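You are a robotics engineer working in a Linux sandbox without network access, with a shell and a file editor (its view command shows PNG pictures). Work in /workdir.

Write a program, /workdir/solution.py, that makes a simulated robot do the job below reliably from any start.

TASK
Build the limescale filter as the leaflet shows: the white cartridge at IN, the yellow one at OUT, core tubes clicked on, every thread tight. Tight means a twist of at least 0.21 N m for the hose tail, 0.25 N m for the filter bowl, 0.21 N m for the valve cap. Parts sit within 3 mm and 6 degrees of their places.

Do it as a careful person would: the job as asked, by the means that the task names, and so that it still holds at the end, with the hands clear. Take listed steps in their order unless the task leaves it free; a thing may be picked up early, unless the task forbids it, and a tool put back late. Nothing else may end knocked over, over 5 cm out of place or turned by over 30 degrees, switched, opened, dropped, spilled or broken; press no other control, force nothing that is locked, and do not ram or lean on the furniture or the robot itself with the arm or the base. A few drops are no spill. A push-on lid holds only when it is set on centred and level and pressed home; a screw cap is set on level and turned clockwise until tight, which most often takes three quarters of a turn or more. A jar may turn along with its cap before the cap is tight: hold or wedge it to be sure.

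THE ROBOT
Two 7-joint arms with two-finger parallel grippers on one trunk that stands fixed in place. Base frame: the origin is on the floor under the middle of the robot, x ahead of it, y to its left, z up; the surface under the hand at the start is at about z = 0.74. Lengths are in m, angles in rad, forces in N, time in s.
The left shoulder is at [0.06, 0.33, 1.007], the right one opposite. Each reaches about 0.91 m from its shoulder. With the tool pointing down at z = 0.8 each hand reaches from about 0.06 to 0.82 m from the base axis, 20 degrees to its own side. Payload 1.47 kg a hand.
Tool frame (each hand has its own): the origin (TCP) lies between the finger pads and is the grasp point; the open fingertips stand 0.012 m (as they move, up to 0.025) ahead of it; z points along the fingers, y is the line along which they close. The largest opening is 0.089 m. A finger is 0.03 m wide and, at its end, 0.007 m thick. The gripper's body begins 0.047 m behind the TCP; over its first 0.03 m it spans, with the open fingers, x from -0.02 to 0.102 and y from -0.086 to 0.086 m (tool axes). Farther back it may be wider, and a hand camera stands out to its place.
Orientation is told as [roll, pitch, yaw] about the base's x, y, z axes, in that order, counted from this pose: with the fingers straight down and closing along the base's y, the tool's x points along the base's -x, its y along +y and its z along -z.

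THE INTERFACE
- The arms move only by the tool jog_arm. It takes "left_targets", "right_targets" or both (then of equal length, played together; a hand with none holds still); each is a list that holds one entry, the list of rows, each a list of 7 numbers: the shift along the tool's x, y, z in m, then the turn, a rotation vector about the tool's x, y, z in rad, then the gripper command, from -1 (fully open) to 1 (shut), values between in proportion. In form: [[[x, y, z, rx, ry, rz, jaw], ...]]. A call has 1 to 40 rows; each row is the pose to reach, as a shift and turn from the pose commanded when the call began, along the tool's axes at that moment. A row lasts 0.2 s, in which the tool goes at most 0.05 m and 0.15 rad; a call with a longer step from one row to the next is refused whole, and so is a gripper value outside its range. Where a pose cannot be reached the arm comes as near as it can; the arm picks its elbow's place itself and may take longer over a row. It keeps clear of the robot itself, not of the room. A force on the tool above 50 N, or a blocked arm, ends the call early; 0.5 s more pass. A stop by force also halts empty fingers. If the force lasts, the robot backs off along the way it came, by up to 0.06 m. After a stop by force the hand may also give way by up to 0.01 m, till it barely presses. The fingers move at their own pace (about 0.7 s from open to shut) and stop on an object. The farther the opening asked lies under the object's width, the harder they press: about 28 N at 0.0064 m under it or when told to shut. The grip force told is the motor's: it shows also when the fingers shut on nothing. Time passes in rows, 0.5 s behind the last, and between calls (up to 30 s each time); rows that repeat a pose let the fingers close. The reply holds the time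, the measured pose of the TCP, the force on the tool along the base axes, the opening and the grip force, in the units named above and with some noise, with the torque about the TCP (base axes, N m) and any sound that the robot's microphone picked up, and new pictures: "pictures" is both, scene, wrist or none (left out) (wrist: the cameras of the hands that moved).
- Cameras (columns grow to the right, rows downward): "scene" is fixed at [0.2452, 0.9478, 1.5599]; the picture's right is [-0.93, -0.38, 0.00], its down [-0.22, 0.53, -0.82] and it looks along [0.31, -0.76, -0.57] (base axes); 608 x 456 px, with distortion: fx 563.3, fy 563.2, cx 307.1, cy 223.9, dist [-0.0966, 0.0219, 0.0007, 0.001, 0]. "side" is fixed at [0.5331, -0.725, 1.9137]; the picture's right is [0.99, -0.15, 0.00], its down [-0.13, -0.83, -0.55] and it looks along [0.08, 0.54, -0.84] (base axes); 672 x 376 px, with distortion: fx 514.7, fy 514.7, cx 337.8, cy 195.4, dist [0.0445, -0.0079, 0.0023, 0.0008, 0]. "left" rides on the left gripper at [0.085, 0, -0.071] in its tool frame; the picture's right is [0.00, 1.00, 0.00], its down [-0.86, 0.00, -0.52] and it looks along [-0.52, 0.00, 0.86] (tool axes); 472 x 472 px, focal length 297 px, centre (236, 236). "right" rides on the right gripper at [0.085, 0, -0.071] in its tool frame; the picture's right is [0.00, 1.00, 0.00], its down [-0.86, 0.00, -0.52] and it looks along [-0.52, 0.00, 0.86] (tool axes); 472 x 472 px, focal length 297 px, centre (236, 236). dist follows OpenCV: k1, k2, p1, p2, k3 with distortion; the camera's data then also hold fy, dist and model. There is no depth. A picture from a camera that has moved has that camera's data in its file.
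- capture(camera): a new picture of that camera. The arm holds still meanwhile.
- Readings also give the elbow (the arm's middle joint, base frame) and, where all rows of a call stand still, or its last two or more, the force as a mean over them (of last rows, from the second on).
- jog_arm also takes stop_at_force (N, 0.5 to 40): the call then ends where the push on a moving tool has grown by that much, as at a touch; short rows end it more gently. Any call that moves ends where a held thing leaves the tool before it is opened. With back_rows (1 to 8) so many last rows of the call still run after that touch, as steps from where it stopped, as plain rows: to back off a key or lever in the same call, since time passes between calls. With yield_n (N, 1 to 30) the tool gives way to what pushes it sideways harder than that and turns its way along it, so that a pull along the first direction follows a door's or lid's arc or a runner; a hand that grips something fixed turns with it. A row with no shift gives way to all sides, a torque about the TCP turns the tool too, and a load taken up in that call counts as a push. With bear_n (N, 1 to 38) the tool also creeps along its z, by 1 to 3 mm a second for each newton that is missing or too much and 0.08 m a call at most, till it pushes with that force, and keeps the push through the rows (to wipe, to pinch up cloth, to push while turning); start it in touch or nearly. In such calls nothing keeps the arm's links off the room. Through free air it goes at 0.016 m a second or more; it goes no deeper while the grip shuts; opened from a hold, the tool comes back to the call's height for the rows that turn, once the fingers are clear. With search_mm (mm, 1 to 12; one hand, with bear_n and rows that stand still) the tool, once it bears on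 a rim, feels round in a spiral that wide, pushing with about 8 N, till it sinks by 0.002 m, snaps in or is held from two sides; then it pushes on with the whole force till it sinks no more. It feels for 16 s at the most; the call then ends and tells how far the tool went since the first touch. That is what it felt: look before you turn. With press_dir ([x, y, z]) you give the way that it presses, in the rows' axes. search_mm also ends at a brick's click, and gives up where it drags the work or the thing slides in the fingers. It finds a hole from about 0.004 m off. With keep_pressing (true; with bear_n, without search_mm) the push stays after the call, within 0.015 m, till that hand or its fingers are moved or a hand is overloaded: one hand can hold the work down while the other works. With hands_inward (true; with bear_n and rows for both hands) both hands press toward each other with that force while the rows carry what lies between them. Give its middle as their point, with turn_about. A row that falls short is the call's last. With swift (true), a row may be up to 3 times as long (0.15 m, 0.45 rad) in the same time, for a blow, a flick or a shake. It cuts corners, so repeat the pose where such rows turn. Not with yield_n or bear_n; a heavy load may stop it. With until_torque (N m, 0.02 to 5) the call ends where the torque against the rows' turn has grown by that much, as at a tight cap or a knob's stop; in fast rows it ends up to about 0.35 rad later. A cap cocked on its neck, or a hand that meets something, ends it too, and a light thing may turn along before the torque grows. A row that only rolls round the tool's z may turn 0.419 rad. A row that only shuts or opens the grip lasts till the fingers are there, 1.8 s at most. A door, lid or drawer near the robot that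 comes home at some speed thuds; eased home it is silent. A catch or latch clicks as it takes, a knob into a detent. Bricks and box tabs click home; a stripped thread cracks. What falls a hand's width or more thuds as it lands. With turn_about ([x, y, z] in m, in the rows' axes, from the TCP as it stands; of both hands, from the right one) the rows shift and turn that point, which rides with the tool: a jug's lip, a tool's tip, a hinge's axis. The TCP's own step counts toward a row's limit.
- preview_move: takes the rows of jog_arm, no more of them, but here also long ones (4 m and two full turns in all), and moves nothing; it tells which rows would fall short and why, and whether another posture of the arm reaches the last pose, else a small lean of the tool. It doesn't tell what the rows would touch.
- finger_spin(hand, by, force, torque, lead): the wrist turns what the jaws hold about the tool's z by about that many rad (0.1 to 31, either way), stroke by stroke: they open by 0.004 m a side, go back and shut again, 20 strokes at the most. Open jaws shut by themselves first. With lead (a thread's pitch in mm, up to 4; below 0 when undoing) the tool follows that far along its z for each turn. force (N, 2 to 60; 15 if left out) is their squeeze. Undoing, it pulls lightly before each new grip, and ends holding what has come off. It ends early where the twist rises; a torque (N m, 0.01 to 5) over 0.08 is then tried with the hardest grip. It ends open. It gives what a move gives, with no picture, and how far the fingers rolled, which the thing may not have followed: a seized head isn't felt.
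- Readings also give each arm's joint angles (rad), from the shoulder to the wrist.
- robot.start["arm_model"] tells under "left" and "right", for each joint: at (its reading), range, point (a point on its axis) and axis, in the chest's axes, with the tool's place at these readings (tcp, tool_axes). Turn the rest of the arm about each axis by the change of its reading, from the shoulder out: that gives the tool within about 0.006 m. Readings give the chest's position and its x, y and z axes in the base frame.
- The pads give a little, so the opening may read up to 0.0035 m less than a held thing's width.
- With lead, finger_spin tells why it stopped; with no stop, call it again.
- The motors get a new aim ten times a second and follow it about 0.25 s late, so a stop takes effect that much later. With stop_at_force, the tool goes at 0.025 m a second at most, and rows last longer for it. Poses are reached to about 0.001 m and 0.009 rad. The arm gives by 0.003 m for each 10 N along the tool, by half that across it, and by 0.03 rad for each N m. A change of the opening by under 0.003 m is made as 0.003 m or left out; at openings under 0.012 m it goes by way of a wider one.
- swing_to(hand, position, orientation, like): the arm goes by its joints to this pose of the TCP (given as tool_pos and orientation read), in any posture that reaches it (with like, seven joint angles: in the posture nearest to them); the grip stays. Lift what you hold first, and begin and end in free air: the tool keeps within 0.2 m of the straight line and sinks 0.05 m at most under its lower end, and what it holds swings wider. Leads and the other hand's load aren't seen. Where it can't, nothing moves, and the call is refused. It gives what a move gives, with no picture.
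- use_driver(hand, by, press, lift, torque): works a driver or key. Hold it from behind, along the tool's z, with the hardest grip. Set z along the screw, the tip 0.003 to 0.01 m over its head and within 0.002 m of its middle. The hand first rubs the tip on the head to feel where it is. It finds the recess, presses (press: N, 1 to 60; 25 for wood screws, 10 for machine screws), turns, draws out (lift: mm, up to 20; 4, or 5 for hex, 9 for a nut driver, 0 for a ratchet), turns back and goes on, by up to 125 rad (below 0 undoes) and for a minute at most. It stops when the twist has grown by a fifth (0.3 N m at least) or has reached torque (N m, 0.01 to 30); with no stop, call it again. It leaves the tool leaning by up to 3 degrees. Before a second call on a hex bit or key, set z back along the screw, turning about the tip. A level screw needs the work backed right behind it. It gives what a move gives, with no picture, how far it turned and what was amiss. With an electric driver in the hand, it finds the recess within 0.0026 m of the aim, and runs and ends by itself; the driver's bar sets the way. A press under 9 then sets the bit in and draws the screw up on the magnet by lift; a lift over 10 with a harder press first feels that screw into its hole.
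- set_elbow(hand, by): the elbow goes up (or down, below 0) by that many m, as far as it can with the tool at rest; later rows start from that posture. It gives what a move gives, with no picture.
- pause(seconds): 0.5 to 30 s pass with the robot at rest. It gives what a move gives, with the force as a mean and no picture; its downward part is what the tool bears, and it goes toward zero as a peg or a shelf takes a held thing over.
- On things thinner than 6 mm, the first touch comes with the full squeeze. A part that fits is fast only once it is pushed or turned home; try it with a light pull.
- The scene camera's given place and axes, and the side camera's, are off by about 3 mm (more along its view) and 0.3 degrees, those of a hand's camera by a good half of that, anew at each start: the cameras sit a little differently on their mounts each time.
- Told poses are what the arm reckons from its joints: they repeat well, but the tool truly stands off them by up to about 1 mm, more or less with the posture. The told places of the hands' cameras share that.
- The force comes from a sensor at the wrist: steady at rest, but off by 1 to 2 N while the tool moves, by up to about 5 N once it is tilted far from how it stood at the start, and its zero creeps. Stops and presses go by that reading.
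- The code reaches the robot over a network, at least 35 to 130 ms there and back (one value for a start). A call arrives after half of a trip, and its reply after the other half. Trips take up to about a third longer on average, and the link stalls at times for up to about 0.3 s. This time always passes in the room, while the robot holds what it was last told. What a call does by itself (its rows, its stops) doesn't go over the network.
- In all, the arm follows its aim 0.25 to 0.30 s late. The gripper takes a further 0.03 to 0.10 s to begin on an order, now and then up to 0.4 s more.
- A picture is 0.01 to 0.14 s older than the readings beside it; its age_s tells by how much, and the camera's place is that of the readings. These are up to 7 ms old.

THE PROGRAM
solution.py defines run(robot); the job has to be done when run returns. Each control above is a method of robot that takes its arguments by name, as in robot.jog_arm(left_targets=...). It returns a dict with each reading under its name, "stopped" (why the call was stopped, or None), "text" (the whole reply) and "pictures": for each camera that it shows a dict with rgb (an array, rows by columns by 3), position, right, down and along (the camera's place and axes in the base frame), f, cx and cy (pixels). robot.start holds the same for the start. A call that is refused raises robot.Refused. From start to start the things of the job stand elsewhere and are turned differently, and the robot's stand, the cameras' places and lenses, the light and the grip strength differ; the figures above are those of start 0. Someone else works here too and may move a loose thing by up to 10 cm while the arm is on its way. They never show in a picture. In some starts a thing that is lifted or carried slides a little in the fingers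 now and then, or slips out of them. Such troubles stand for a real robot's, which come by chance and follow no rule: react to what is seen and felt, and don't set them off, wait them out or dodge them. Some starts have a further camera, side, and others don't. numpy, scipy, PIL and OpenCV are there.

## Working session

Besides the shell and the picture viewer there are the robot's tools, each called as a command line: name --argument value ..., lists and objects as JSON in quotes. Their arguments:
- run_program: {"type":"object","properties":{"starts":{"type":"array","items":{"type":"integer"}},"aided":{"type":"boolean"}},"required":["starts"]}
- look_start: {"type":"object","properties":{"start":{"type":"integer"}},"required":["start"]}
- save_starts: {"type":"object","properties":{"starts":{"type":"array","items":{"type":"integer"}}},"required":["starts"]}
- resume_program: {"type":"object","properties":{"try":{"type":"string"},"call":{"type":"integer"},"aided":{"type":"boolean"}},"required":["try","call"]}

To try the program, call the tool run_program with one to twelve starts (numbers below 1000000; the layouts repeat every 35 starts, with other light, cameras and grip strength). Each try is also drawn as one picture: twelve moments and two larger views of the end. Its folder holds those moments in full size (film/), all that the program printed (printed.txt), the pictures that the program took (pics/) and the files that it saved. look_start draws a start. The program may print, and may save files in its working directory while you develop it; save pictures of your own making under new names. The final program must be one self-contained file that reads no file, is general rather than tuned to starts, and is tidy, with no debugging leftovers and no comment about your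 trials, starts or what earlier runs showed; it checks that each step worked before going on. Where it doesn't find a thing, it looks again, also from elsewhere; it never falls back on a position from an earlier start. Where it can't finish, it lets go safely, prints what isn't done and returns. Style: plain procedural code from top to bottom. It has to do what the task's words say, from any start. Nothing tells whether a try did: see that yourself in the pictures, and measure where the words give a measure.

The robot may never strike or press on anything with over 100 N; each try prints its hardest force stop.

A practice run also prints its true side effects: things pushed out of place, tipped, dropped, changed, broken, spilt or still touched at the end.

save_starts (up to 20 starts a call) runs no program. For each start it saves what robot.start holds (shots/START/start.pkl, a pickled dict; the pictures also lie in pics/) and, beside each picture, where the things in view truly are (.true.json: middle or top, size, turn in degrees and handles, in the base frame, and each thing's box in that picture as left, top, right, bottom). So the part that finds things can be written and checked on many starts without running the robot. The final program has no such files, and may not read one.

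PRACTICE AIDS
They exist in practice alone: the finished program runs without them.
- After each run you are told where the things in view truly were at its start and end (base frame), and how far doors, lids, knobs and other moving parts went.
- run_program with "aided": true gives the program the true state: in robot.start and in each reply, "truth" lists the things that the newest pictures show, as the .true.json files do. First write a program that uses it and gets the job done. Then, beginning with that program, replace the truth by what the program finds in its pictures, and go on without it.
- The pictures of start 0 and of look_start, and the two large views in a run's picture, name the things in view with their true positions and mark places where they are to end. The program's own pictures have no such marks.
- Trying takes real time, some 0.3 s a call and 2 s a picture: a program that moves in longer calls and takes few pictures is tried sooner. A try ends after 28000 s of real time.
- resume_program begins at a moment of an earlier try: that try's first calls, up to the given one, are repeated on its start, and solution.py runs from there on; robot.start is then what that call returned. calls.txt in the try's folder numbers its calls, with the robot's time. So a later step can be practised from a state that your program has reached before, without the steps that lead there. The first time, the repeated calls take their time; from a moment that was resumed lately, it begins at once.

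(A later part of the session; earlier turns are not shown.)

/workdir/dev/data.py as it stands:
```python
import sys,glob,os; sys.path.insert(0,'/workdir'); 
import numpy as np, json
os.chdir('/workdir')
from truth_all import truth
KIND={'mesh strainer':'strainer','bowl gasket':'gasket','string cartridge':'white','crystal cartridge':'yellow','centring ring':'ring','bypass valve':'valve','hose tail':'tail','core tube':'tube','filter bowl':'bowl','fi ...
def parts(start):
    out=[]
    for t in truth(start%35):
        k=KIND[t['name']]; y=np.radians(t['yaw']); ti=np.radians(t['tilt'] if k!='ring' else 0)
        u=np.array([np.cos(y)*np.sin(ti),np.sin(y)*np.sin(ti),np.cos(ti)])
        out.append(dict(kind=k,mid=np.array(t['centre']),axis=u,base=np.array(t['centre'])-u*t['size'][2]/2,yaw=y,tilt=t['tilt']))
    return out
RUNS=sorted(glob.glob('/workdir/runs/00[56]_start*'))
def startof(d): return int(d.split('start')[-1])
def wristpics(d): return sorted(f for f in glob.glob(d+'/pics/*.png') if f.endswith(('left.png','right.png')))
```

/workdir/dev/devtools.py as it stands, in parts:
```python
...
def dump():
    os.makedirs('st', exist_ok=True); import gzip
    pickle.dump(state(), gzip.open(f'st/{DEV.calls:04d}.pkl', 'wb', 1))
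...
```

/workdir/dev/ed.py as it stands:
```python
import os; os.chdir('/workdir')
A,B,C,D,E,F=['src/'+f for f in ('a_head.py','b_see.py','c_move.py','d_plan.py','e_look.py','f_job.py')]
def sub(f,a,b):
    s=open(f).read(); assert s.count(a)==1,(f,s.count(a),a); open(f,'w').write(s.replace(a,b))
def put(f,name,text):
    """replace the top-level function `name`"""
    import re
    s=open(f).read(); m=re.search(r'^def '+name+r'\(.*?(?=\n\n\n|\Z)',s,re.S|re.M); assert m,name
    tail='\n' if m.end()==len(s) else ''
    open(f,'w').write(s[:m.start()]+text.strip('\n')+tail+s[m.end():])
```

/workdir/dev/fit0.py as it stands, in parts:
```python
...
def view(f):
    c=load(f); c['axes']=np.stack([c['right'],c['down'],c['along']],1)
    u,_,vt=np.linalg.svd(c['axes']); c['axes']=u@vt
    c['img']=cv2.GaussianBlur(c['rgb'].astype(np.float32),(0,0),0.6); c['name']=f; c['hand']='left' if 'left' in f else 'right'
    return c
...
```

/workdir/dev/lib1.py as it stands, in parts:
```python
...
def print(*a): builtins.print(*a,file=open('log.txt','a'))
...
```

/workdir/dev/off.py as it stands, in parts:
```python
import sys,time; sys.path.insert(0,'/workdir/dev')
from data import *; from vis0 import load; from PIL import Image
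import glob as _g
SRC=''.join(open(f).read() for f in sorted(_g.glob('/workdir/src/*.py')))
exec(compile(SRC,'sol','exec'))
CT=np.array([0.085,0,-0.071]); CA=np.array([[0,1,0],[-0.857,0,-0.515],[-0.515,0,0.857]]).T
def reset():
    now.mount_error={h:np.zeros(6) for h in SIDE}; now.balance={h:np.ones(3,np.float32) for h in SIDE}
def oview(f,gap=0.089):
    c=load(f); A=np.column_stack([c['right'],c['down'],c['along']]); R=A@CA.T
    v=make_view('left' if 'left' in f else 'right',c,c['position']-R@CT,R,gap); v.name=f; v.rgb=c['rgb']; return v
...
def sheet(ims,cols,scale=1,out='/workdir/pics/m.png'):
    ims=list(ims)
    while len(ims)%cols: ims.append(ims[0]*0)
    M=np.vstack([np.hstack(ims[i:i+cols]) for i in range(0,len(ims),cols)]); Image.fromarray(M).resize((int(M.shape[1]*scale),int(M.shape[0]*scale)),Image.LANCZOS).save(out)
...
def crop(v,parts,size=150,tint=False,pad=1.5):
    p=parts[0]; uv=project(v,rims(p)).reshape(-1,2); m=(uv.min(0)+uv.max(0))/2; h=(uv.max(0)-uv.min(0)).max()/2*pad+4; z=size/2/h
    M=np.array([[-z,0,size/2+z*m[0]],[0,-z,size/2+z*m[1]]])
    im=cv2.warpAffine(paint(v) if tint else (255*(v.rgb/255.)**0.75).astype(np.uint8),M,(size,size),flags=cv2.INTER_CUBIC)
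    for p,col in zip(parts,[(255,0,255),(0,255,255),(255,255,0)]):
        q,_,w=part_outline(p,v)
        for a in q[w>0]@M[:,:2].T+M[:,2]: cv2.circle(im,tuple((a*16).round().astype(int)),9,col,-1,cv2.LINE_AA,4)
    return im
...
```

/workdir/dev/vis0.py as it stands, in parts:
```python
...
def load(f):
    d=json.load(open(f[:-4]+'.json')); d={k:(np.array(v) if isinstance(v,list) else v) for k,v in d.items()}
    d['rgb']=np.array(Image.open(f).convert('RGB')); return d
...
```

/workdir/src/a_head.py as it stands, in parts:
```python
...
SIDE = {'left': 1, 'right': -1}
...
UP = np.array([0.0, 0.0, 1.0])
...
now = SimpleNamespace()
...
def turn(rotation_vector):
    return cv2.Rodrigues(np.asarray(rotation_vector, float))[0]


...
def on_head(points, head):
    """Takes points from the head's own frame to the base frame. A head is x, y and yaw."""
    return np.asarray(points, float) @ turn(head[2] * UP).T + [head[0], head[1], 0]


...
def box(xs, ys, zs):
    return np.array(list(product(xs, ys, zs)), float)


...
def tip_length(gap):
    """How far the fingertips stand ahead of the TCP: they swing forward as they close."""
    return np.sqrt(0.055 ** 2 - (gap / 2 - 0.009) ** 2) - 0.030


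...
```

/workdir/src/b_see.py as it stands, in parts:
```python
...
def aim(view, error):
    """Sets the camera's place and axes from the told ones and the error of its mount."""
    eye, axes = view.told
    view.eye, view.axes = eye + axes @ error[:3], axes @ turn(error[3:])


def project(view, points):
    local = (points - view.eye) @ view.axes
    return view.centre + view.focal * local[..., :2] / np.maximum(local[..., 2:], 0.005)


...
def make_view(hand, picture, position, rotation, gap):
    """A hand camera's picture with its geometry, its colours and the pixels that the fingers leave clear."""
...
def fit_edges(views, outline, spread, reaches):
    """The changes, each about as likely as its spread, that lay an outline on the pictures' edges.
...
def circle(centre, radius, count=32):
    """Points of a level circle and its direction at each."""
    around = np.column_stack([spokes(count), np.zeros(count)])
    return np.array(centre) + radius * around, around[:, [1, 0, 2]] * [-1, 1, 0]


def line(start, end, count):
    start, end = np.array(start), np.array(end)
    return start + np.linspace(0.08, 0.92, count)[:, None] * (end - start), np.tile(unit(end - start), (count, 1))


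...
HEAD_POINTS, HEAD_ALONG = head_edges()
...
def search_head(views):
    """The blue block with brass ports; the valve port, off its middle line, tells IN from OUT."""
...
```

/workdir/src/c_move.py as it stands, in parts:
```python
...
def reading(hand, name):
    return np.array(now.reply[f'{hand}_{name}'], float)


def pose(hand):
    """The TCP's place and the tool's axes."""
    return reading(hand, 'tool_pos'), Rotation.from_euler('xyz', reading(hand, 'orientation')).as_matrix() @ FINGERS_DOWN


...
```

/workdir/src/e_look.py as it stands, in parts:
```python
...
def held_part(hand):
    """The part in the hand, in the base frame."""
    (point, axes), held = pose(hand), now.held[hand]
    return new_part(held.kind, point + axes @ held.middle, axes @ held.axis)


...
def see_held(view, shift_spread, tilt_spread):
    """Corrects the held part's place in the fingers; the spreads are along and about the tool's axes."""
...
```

```bash
cd /workdir; for r in 015 016; do echo "== $r"; cat runs/${r}_start2/log.txt | grep -v '] cap' | cut -c1-250 | tail -26; done
```

```text
== 015
[41] down t 304.6 l [0.6503, 0.0347, 0.8495] [-0.002, -0.002, 1.199] F [-0.2, -0.2, 1.0] T [0.04, 0.01, 0.01] gap 0.0345 27.8 j7 -1.321 stopped in row 22 (left hand): the force on the tool changed by as much as was asked; the commanded pose now lies 
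    crystal cartridge [0.65, 0.034, 0.813] -90.0 0 [0.781, 0.845] 
    core tube [0.651, 0.035, 0.819] -88.0 0 [0.781, 0.856] 
    core tube [0.555, -0.233, 0.784] -90.0 0 [0.747, 0.822] 
[44] open t 306.1 l [0.6503, 0.0348, 0.8495] [-0.002, -0.002, 1.199] F [0.1, 0.0, 0.4] T [0.0, 0.02, 0.01] gap 0.0549 0.0 j7 -1.321 
    filter head [0.648, -0.017, 0.772] -89.0 0 [0.747, 0.797] 
    crystal cartridge [0.65, 0.034, 0.813] -90.0 0 [0.781, 0.845] 
    core tube [0.651, 0.035, 0.819] -88.0 0 [0.781, 0.856] 
    core tube [0.555, -0.233, 0.784] -90.0 0 [0.747, 0.822] 
[49] at ring t 313.3 l [0.5587, 0.2535, 0.7739] [0.0, -0.002, 2.002] F [-0.2, 0.0, 0.3] T [0.01, -0.04, 0.0] gap 0.0595 0.0 j7 -0.876 
[50] grip t 314.8 l [0.5586, 0.2536, 0.774] [0.0, -0.002, 2.002] F [0.0, -0.2, 0.4] T [0.04, 0.0, 0.0] gap 0.0396 28.0 j7 -0.876 
[51] lift t 316.0 l [0.5573, 0.2544, 0.9] [0.0, -0.002, 2.004] F [-0.2, -0.4, 0.3] T [0.08, -0.02, 0.01] gap 0.0396 27.6 j7 -0.942 
[54] over t 319.8 l [0.6499, 0.0357, 0.8853] [-0.003, 0.0, 1.199] F [-0.1, 0.0, 0.3] T [0.0, -0.01, 0.0] gap 0.0387 25.5 j7 -1.332 
[56] down t 322.1 l [0.6503, 0.0353, 0.8716] [-0.002, 0.0, 1.199] F [-0.1, -0.4, 1.0] T [0.06, -0.03, 0.0] gap 0.0387 26.0 j7 -1.328 stopped in row 7 (left hand): the force on the tool changed by as much as was asked; the commanded pose now lies on t
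    string cartridge [0.633, -0.25, 0.779] 141.0 0 [0.747, 0.811] 
    centring ring [0.65, 0.035, 0.851] 116.0 0 [0.845, 0.857] 
    centring ring [0.502, -0.306, 0.753] 153.0 0 [0.747, 0.759] 
    core tube [0.651, 0.035, 0.819] -88.0 0 [0.781, 0.856] 
    core tube [0.555, -0.233, 0.784] -90.0 0 [0.747, 0.822] 
[59] open t 323.6 l [0.6503, 0.0353, 0.8716] [-0.002, 0.0, 1.199] F [0.1, -0.2, 0.5] T [0.04, 0.01, 0.0] gap 0.0601 0.1 j7 -1.328 
    filter head [0.648, -0.017, 0.772] -89.0 0 [0.747, 0.797] 
    string cartridge [0.633, -0.25, 0.779] 141.0 0 [0.747, 0.811] 
    centring ring [0.65, 0.035, 0.851] 115.0 0 [0.845, 0.857] 
    centring ring [0.502, -0.306, 0.753] 153.0 0 [0.747, 0.759] 
    core tube [0.651, 0.035, 0.819] -88.0 0 [0.781, 0.856] 
    core tube [0.555, -0.233, 0.784] -90.0 0 [0.747, 0.822] 
== 016
    bowl gasket [0.651, 0.034, 0.783] -90.0 0 [0.781, 0.785] 
    bowl gasket [0.64, -0.318, 0.757] -90.0 0 [0.755, 0.759] 
    filter bowl [0.65, 0.035, 0.828] -59.0 0 [0.788, 0.867] 
    filter bowl [0.781, -0.286, 0.771] 7.0 98 [0.735, 0.806] 
[21] spin t 424.4 l [0.65, 0.0351, 0.8619] [0.033, 0.012, 0.969] F [-0.5, -0.3, 0.3] T [0.06, -0.08, -0.01] gap 0.0647 0.1 j7 -1.567 fingers rolled: 3.997 | strokes: 3
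    filter head [0.647, -0.017, 0.772] -89.0 0 [0.747, 0.797] 
    bowl gasket [0.651, 0.034, 0.783] -90.0 0 [0.781, 0.785] 
    bowl gasket [0.64, -0.318, 0.757] -90.0 0 [0.755, 0.759] 
    filter bowl [0.65, 0.035, 0.826] 70.0 0 [0.786, 0.865] 
    filter bowl [0.781, -0.286, 0.771] 7.0 98 [0.735, 0.806] 
[23] spin t 448.5 l [0.6505, 0.0339, 0.8612] [0.005, -0.03, 2.142] F [-0.2, -0.3, 0.3] T [0.06, -0.02, -0.01] gap 0.0647 0.1 j7 -0.459 fingers rolled: 2.775 | strokes: 3 | stopped: the twist at the wrist rose to the torque asked for
    filter head [0.64, -0.016, 0.772] -97.0 0 [0.747, 0.797] 
    bowl gasket [0.65, 0.034, 0.783] -98.0 0 [0.781, 0.785] 
    bowl gasket [0.64, -0.318, 0.757] -90.0 0 [0.755, 0.759] 
    filter bowl [0.65, 0.035, 0.824] -108.0 0 [0.785, 0.864] 
    filter bowl [0.781, -0.286, 0.771] 7.0 98 [0.735, 0.806] 
[32] at valve t 460.9 r [0.4269, -0.024, 0.7786] [-0.003, 0.002, 0.0] F [0.6, -0.1, 0.3] T [-0.01, 0.06, -0.01] gap 0.0296 0.1 j7 -2.831 
[34] grip t 462.5 r [0.427, -0.0244, 0.7787] [-0.003, 0.002, 0.0] F [0.6, 0.3, 0.6] T [-0.07, 0.06, -0.01] gap 0.0116 27.5 j7 -2.831 
[35] lift t 463.7 r [0.4273, -0.0252, 0.9005] [-0.002, 0.002, 0.0] F [0.9, 0.3, 0.5] T [-0.05, 0.11, -0.03] gap 0.0116 27.5 j7 -2.609 
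[36] weigh t 465.2 r [0.4275, -0.0259, 0.9004] [-0.003, 0.002, -0.002] F [0.5, 0.2, 0.3] T [-0.04, 0.04, -0.02] gap 0.0116 28.1 j7 -2.609 
[39] over t 469.6 r [0.6213, -0.0172, 0.8348] [0.0, 0.0, -0.897] F [0.4, -0.1, 0.4] T [-0.01, 0.03, -0.02] gap 0.0116 28.3 j7 -2.108 
[41] down t 470.8 r [0.6218, -0.0181, 0.8336] [0.002, 0.002, -0.897] F [-0.7, -1.1, 0.9] T [0.03, -0.07, -0.03] gap 0.0116 27.9 j7 -2.11 stopped in row 3 (right hand): the force on the tool changed by as much as was asked; the commanded pose now lies
    bypass valve [0.621, -0.018, 0.807] -179.0 0 [0.795, 0.819] 
    valve cap [0.544, -0.088, 0.76] 95.0 0 [0.747, 0.773] 
    bypass valve [0.621, -0.018, 0.805] -180.0 0 [0.793, 0.817] 
    valve cap [0.544, -0.088, 0.76] 95.0 0 [0.747, 0.773] 
```

```bash
cd /workdir; ls runs/018_start144/pics | sed -n 9,14p; cat runs/018_start144/pics/128_left.json; cat >> dev/off.py <<'E'
import pickle,gzip
def at(run,n):
    """state and view at capture n of a run"""
    d=_g.glob(f'/workdir/runs/{run}')[0]; st=sorted(f for f in _g.glob(d+'/st/*.pkl') if int(f[-8:-4])<n)
    if st: vars(now).update(pickle.load(gzip.open(st[-1])))
    vars(now).update(pickle.load(open(f'{d}/lk/{n:04d}.pkl','rb')))
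    f=_g.glob(f'{d}/pics/{n:03d}_*.png')[0]; hand='left' if 'left' in f else 'right'; c=load(f)
    v=make_view(hand,c,*pose(hand),float(reading(hand,'finger_gap'))); v.rgb=c['rgb']; v.name=f; v.pose=pose(hand); return v
def mm(v): return np.round(np.asarray(v,float)*1000,1)
def caps(run): return sorted(int(f[-8:-4]) for f in _g.glob(f'/workdir/runs/{run}/lk/*.pkl'))
E
python3 - <<'E'
import sys; sys.path.insert(0,'/workdir/dev')
from ed import *
sub('dev/off.py',"SRC=''.join(open(f).read() for f in sorted(_g.glob('/workdir/src/*.py')))","SRC=''.join(l if not l.rstrip().endswith('#D') or 'value =' in l or 'candidates' in l else '\\n' for f in sorted(_g.glob('/workdir/src/*.py')) for l in open(f))")
E
cd dev; cat > t11.py <<'E'
from off import *
ims=[]
for run,ns in ('018_start144',[128,162,231,270,363]),('018_start142',[70,94,114,135,219]):
    for n in ns:
        v=at(run,n); p=held_part(v.hand); see_held(v,[0.0015,0.001,0.0001],[0.002]*3); q=held_part(v.hand)
        ims.append(crop(v,[q],size=260,pad=1.35))
sheet(ims,5)
E
python3 t11.py
```

```text
002_left.json
002_left.png
003_right.json
003_right.png
005_left.json
005_left.png
{"position": [0.3569, -0.1104, 0.8726], "right": [-0.7104, 0.7038, -0.0069], "down": [0.5837, 0.5946, 0.5529], "along": [0.3932, 0.3888, -0.8332], "f": 297.4, "cx": 236.0, "cy": 236.0, "age_s": 0.022}Traceback (most recent call last):
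  File "/workdir/dev/t11.py", line 5, in <module>
    v=at(run,n); p=held_part(v.hand); see_held(v,[0.0015,0.001,0.0001],[0.002]*3); q=held_part(v.hand)
                   ~~~~~~~~~^^^^^^^^
  File "sol", line 1232, in held_part
AttributeError: 'NoneType' object has no attribute 'kind'
```

```bash
cd /workdir; ls runs/018_start144/pics/*.png | xargs -n1 basename | tr '\n' ' '; ls runs/018_start144/lk | tr '\n' ' '; cd dev; python3 - <<'E'
from off import *
for n in 128,162,231,270,363:
    v=at('018_start144',n); print(n,v.name,now.held)
E
```

```text
000_left.png 000_right.png 000_scene.png 000_side.png 002_left.png 003_right.png 005_left.png 006_right.png 009_left.png 010_right.png 012_left.png 013_right.png 017_left.png 020_left.png 022_left.png 026_right.png 029_right.png 031_right.png 035_right.png 041_right.png 051_right.png 057_left.png 061_left.png 066_left.png 076_left.png 079_left.png 088_left.png 093_right.png 098_right.png 107_right.png 113_left.png 118_left.png 128_left.png 131_left.png 136_left.png 145_left.png 148_left.png 153_left.png 157_left.png 162_left.png 172_left.png 182_left.png 185_left.png 189_left.png 194_left.png 201_left.png 206_right.png 210_right.png 217_right.png 219_right.png 221_right.png 226_left.png 231_left.png 240_left.png 243_left.png 247_left.png 256_left.png 260_right.png 265_right.png 269_right.png 274_right.png 283_right.png 295_right.png 301_left.png 306_left.png 310_left.png 319_left.png 379_left.png 383_left.png 387_left.png 396_left.png 399_left.png 403_left.png 407_left.png 416_left.png 424_left.png 0002.pkl 0003.pkl 0005.pkl 0006.pkl 0008.pkl 0009.pkl 0011.pkl 0012.pkl 0015.pkl 0017.pkl 0019.pkl 0022.pkl 0024.pkl 0026.pkl 0029.pkl 0034.pkl 0042.pkl 0047.pkl 0050.pkl 0054.pkl 0062.pkl 0065.pkl 0072.pkl 0076.pkl 0080.pkl 0088.pkl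 0093.pkl 0097.pkl 0106.pkl 0109.pkl 0113.pkl 0121.pkl 0124.pkl 0128.pkl 0132.pkl 0137.pkl 0146.pkl 0155.pkl 0158.pkl 0162.pkl 0166.pkl 0173.pkl 0177.pkl 0181.pkl 0187.pkl 0189.pkl 0191.pkl 0195.pkl 0200.pkl 0208.pkl 0211.pkl 0215.pkl 0223.pkl 0227.pkl 0231.pkl 0235.pkl 0240.pkl 0249.pkl 0260.pkl 0265.pkl 0270.pkl 0274.pkl 0283.pkl 0340.pkl 0344.pkl 0348.pkl 0356.pkl 0359.pkl 0363.pkl 0367.pkl 0376.pkl 0383.pkl 128 /workdir/runs/018_start144/pics/128_left.png {'left': namespace(kind='valve', middle=array([-0.00063437,  0.        ,  0.0267115 ]), axis=array([ 2.85560486e-03,  5.04840973e-05, -9.99995921e-01])), 'right': None}
162 /workdir/runs/018_start144/pics/162_left.png {'left': namespace(kind='strainer', middle=array([3.71903013e-05, 0.00000000e+00, 2.78160537e-02]), axis=array([-2.75290630e-03, -2.97518739e-04, -9.99996166e-01])), 'right': None}
231 /workdir/runs/018_start144/pics/231_left.png {'left': None, 'right': namespace(kind='strainer', middle=array([-0.00010101,  0.        ,  0.02751991]), axis=array([ 7.49671560e-05, -1.01717086e-04, -9.99999992e-01]))}Traceback (most recent call last):
  File "<stdin>", line 3, in <module>
  File "/workdir/dev/off.py", line 45, in at
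    f=_g.glob(f'{d}/pics/{n:03d}_*.png')[0]; hand='left' if 'left' in f else 'right'; c=load(f)
      ~~~~~~~~~~~~~~~~~~~~~~~~~~~~~~~~~~^^^
IndexError: list index out of range
```

```bash
cd /workdir/dev; python3 - <<'E'
from ed import *
sub('dev/off.py',"f=_g.glob(f'{d}/pics/{n:03d}_*.png')[0];","f=sorted((f for f in _g.glob(f'{d}/pics/*.png') if '/000_' not in f),key=lambda f:int(f.split('/')[-1].split('_')[0]))[caps(run).index(n)];")
E
python3 t11.py
```

```text
(no output)
```

View /workdir/pics/m.png

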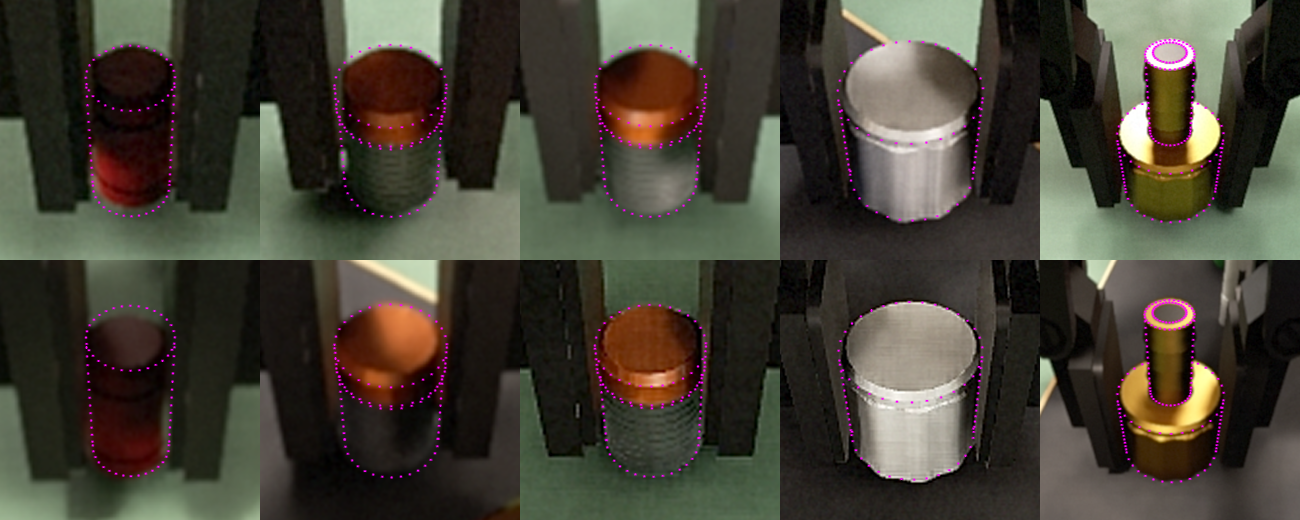

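```bash
cd /workdir/dev; cat > t12.py <<'E'
from off import *
ims=[]
for run,n in ('018_start144',3),('018_start142',2),('018_start144',158),('018_start142',214):
    v=at(run,n); p,A=v.pose; gap=float(reading(v.hand,'finger_gap')); t=tip_length(gap)
    st=pickle.load(open(f'/workdir/runs/{run}/lk/0029.pkl','rb')); aim(v,st['mount_error'][v.hand])
    for s in 1,-1:
        m=project(v,p+A@np.array([0,s*(gap/2+0.004),t-0.008])); z=4; size=320
        M=np.array([[-z,0,size/2+z*m[0]],[0,-z,size/2+z*m[1]]])
        im=cv2.warpAffine((255*(v.rgb/255.)**0.5).astype(np.uint8),M,(size,size),flags=cv2.INTER_CUBIC)
        for q in project(v,p+box([-0.0145,0.0145],[s*gap/2,s*(gap/2+0.007)],[t,t-0.02])@A.T)@M[:,:2].T+M[:,2]: cv2.circle(im,tuple((q*16).round().astype(int)),24,(255,0,255),-1,cv2.LINE_AA,4)
        ims.append(im)
sheet(ims,4)
E
python3 t12.py
```

```text
(no output)
```

View /workdir/pics/m.png

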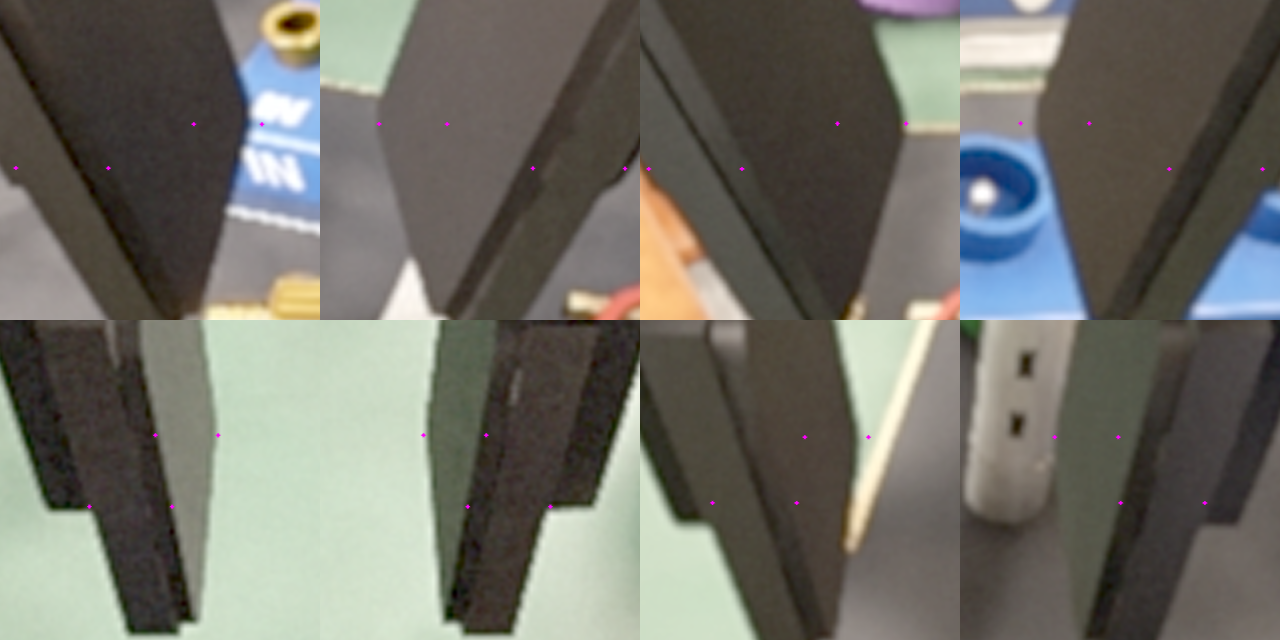

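```bash
cd /workdir/dev; cat > t13.py <<'E'
from off import *
import copy
def fl(c):
    pad,tip,far=0.0445+c[0],tip_length(0.089)+c[1],-0.0145+c[2]
    P=[line([far,s*pad,tip],[0.012,s*pad,tip],10) for s in (1,-1)]+[line([far,s*pad,tip],[far,s*pad,tip-0.025],10) for s in (1,-1)]
    return [np.vstack(col) for col in zip(*P)]
def fo(view,c,off=np.zeros(3)):
    P,D=fl(c); p,A=view.tool; P=P+off
    return project(view,p+P@A.T),project(view,p+(P+1e-4*D)@A.T),np.ones(len(P))
def fingers(V):
    W=[copy.copy(v) for v in V]
    for w in W: w.free=np.ones_like(w.free); w.fing=True
    return W
def fit2(head,V,W,c,nuis):
    def outline(ch,view):
        aim(view,ch[6:])
        if hasattr(view,'fing'):
            a,b,w=fo(view,c); return a,b,w*0.3
        R=turn([ch[3],ch[4],0]); m=np.array([*head[:2],0.79]); h=head+ch[:3]
        f=lambda P:project(view,(on_head(P,h)-m)@R.T+m+ch[5]*UP)
        return f(HEAD_POINTS),f(HEAD_POINTS+1e-4*HEAD_ALONG),np.ones(len(HEAD_POINTS))
    ch,share=fit_edges(V+W,outline,[0.003,0.003,0.02]+[0.002*nuis+1e-6]*2+[0.0005*nuis+1e-7]+[0.002]*3+[0.003]*3,(8,6,5,4,3,3,2,2,1.5))
    return ch,share
if __name__=='__main__':
  R={k:[] for k in 'ABC'}; data=[]
  for d in RUNS:
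    s=startof(d); reset(); V=[oview(f) for f in wristpics(d)]
    for v in V:
        A=v.told[1]@CA.T; u,_,w=np.linalg.svd(A); A=u@w; v.tool=(v.told[0]-A@CT,A)
    head=search_head(V[:10])
    for h in SIDE:
        H=[v for v in V if v.hand==h]; N=H[5:]
        if len(N)<3: continue
        for v in H: del v.tint,v.rgb
        data.append((s,h,head,H)); W=fingers(H); o=f'{s} {h[0]}'
        for k,(VV,nu) in dict(A=(H,0),B=(N,0),C=(N,1)).items():
            ch,sh=fit2(head,VV,[],None,nu)
            for w in W: aim(w,ch[6:])
            c,fs=fit_edges(W,lambda x,v:fo(v,[x[0],x[1],x[2]],np.array([0,x[3],0])),[0.002]*4,(8,6,4,3,2,1.5))
            R[k].append(np.r_[c,ch[6:]]); o+=f' {k} {mm(c)} {fs:.2f}'
        print(o,mm(ch[3:6]))
  for k in R: print(k,'mean',mm(np.mean(R[k],0)),'sd',np.round(np.std(R[k],0)*1000,2))
  pickle.dump(data,open('/tmp/cal.pkl','wb'))
E
time python3 t13.py
```

```text
10 l A [-0.1  0.1  0.   0.2] 0.97 B [-0.1  0.1  0.   0.1] 0.98 C [-0.1 -0.  -0.1  0.1] 0.97 [-0.8 -0.1  0.1]
10 r A [-0.   0.2  0.2  0.2] 0.96 B [-0.1  0.3  0.2  0.3] 0.96 C [-0.1  0.2  0.2  0.3] 0.96 [ 1.8 -0.6 -0. ]
24 l A [ 0.1 -0.8 -0.6  0.3] 0.96 B [ 0.1 -0.7 -0.6  0.1] 0.96 C [ 0.1 -0.7 -0.6  0.1] 0.96 [ 0.4 -1.3 -0. ]
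24 r A [-0.2  0.8  0.5 -0.1] 0.97 B [-0.3  0.5  0.3 -0. ] 0.96 C [-0.3  0.3  0.1 -0. ] 0.97 [ 0.3 -1.6  0.3]
3 l A [ 0.3 -0.5 -0.3 -0.1] 0.95 B [ 0.2 -0.6 -0.4 -0.2] 0.95 C [ 0.3 -0.7 -0.4 -0.2] 0.94 [ 0.4 -1.1  0.1]
3 r A [-0.  0.  0.  0.] 0.99 B [-0.1  0.1  0.  -0.1] 0.98 C [-0.1 -0.  -0.1 -0.1] 0.98 [0.5 0.1 0.1]
4 l A [ 0.3 -0.6 -0.3 -0. ] 0.96 B [ 0.2 -0.7 -0.5 -0.3] 0.95 C [ 0.2 -0.8 -0.5 -0.3] 0.95 [ 0.6 -0.8  0.2]
4 r A [-0.1  0.3  0.2 -0.2] 0.99 B [-0.2  0.2  0.1  0.1] 0.99 C [-0.1  0.1  0.   0.2] 0.99 [-1.2 -0.2  0.2]
37 l A [ 0.3 -0.6 -0.4  0.3] 0.97 B [ 0.1 -0.9 -0.7  0.1] 0.98 C [ 0.2 -0.8 -0.6  0.1] 0.97 [2.  0.7 0. ]
40 l A [ 0.3 -0.8 -0.5  0.1] 0.99 B [ 0.2 -0.8 -0.6 -0. ] 0.99 C [ 0.2 -0.8 -0.6 -0. ] 0.99 [-0.1 -0.4 -0. ]
40 r A [-0.2  0.5  0.3 -0.3] 0.99 B [-0.3  0.5  0.2  0.1] 0.99 C [-0.3  0.4  0.2  0.2] 0.99 [-0.6 -0.2  0.1]
41 l A [ 0.2 -0.3 -0.2  0.6] 0.97 B [-0.  -0.5 -0.4 -0.2] 0.98 C [ 0.1 -0.4 -0.3 -0.2] 0.98 [ 3.2 -0.1  0.1]
41 r A [0.  0.7 0.6 2. ] 0.99 B [-0.   0.9  0.7  2.3] 0.99 C [-0.   0.9  0.8  2.2] 0.99 [1.7 0.5 0. ]
43 l A [-0.  -0.6 -0.5  0. ] 0.95 B [ 0.1 -0.4 -0.3 -0. ] 0.95 C [ 0.1 -0.4 -0.3 -0. ] 0.96 [-0.4 -0.7 -0. ]
43 r A [-0.2 -0.  -0.1  0.1] 0.96 B [-0.1  0.2  0.2  0.4] 0.96 C [-0.   0.2  0.2  0.5] 0.96 [-2.2 -1.3 -0.1]
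47 l A [ 0.3 -0.7 -0.5  0.2] 0.96 B [ 0.2 -0.7 -0.5 -0. ] 0.96 C [ 0.2 -0.6 -0.5 -0. ] 0.96 [-0.2 -1.  -0.2]
47 r A [ 0.  -0.  -0.   0.1] 0.98 B [-0. -0. -0.  0.] 0.98 C [ 0.1 -0.2 -0.1  0.1] 0.98 [-0.6 -0.8  0.2]
50 l A [ 0.3 -1.1 -0.8 -0.1] 0.98 B [ 0.3 -1.1 -0.8 -0.2] 0.98 C [ 0.3 -1.2 -0.8 -0.3] 0.98 [ 1.2 -0.7  0.2]
50 r A [-0.  -0.4 -0.3  0.2] 0.99 B [-0.1 -0.5 -0.5  0. ] 0.99 C [-0.1 -0.7 -0.6 -0. ] 0.99 [0.9 0.1 0.2]
51 l A [ 0.4 -0.9 -0.5 -0. ] 0.96 B [ 0.4 -1.  -0.7  0.1] 0.95 C [ 0.4 -1.2 -0.7  0.1] 0.95 [-0.3 -0.1  0.2]
51 r A [ 0.3 -0.2 -0.1 -0.5] 0.96 B [ 0.1 -0.6 -0.4 -0.3] 0.96 C [ 0.1 -0.5 -0.4 -0.3] 0.95 [-1.1  0.6 -0.1]
58 l A [ 0.3 -1.1 -0.7 -0.1] 0.97 B [ 0.2 -1.  -0.7 -0.1] 0.97 C [ 0.3 -1.1 -0.8 -0.1] 0.97 [ 1.  -0.6  0.2]
58 r A [ 0.  -0.1 -0.1  0.2] 0.97 B [-0. -0. -0. -0.] 0.97 C [ 0.  -0.2 -0.1  0. ] 0.97 [-0.4 -0.1  0.2]
60 l A [ 0.2 -1.4 -1.1 -0.2] 0.99 B [ 0.2 -1.  -0.7 -0.2] 0.99 C [ 0.2 -1.  -0.8 -0.2] 0.99 [-0.4  0.1  0. ]
60 r A [-0.2  1.4  1.1  1.2] 0.96 B [-0.2  0.8  0.6  1.2] 0.96 C [-0.2  0.9  0.6  1.2] 0.96 [ 1.4 -0.8 -0. ]
63 l A [-0.5 -1.1 -1.2  0. ] 0.96 B [-0.5 -1.2 -1.2 -0.1] 0.97 C [-0.5 -1.1 -1.1 -0.2] 0.97 [-0.6 -0.4 -0.1]
63 r A [-0.1  0.5  0.3 -0.2] 0.99 B [-0.   0.6  0.4  0.2] 0.99 C [-0.   0.4  0.3  0.1] 0.99 [ 0.9 -1.2  0.2]
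66 l A [ 0.1 -0.5 -0.4  0.1] 0.97 B [ 0.1 -0.5 -0.3  0.2] 0.97 C [ 0.2 -0.5 -0.4  0.2] 0.97 [ 0.4 -0.4  0.1]
66 r A [-0.2  0.4  0.2 -0.2] 0.99 B [-0.2  0.4  0.3 -0. ] 0.99 C [-0.2  0.5  0.3 -0. ] 0.98 [-0.5 -1.  -0.1]
67 l A [ 0.2 -1.1 -0.8  0. ] 0.99 B [ 0.2 -1.1 -0.8 -0. ] 0.99 C [ 0.2 -1.2 -0.9 -0. ] 0.99 [-0.3 -0.6  0.1]
67 r A [-0.3  0.4  0.1 -0.4] 0.99 B [-0.9 -0.5 -0.9 -0.5] 0.99 C [-0.9 -0.7 -1.  -0.5] 0.99 [ 0.  -0.1  0.2]
A mean [ 0.  -0.2 -0.2  0.1  0.2 -0.3  1.3  0.5  0.  -0.2] sd [0.22 0.65 0.49 0.47 1.13 1.15 2.29 2.68 2.33 2.76]
B mean [-0.  -0.3 -0.3  0.1  0.2 -0.1  1.4  0.9 -0.1 -0.2] sd [0.25 0.61 0.47 0.5  1.03 1.02 2.4  2.2  1.51 0.92]
C mean [ 0.  -0.3 -0.3  0.1  0.1 -0.1  1.4  0.8 -0.1 -0.2] sd [0.26 0.61 0.47 0.49 1.05 1.01 2.29 2.04 1.44 0.87]
real	0m36.312s
user	0m33.051s
sys	0m4.119s
```

```bash
cd /workdir; ls; ls src dev runs; wc -l src/*
```

```text
dev
pics
runs
shots
solution.py
src
start0
truth_all.py
dev:
__pycache__
all3.sh
build.sh
cls.py
colstat.py
colstat2.py
data.py
devtools.py
e1.py
ed.py
fit0.py
headfit.py
k0.npy
last.sh
lib0.py
lib1.py
mont.py
off.py
old
options.json
partfit.py
t1.py
t10.py
t11.py
t12.py
t13.py
t2.py
t3.py
t4.py
t5.py
t6.py
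t7.py
t8.py
t9.py
vis0.py

runs:
003_start0
004_start0
005_start10
005_start24
005_start3
005_start4
006_start37
006_start40
006_start41
006_start43
006_start47
006_start50
006_start51
006_start58
006_start60
006_start63
006_start66
006_start67
007_start2
008_start2
009_start2
010_start2
011_start2
012_start2
013_start2
014_start2
015_start2
016_start2
017_start107
017_start2
017_start37
017_start72
018_start142
018_start144

src:
a_head.py
b_see.py
c_move.py
d_plan.py
e_look.py
f_job.py
  196 src/a_head.py
  494 src/b_see.py
  241 src/c_move.py
  167 src/d_plan.py
  174 src/e_look.py
  409 src/f_job.py
 1681 total
```

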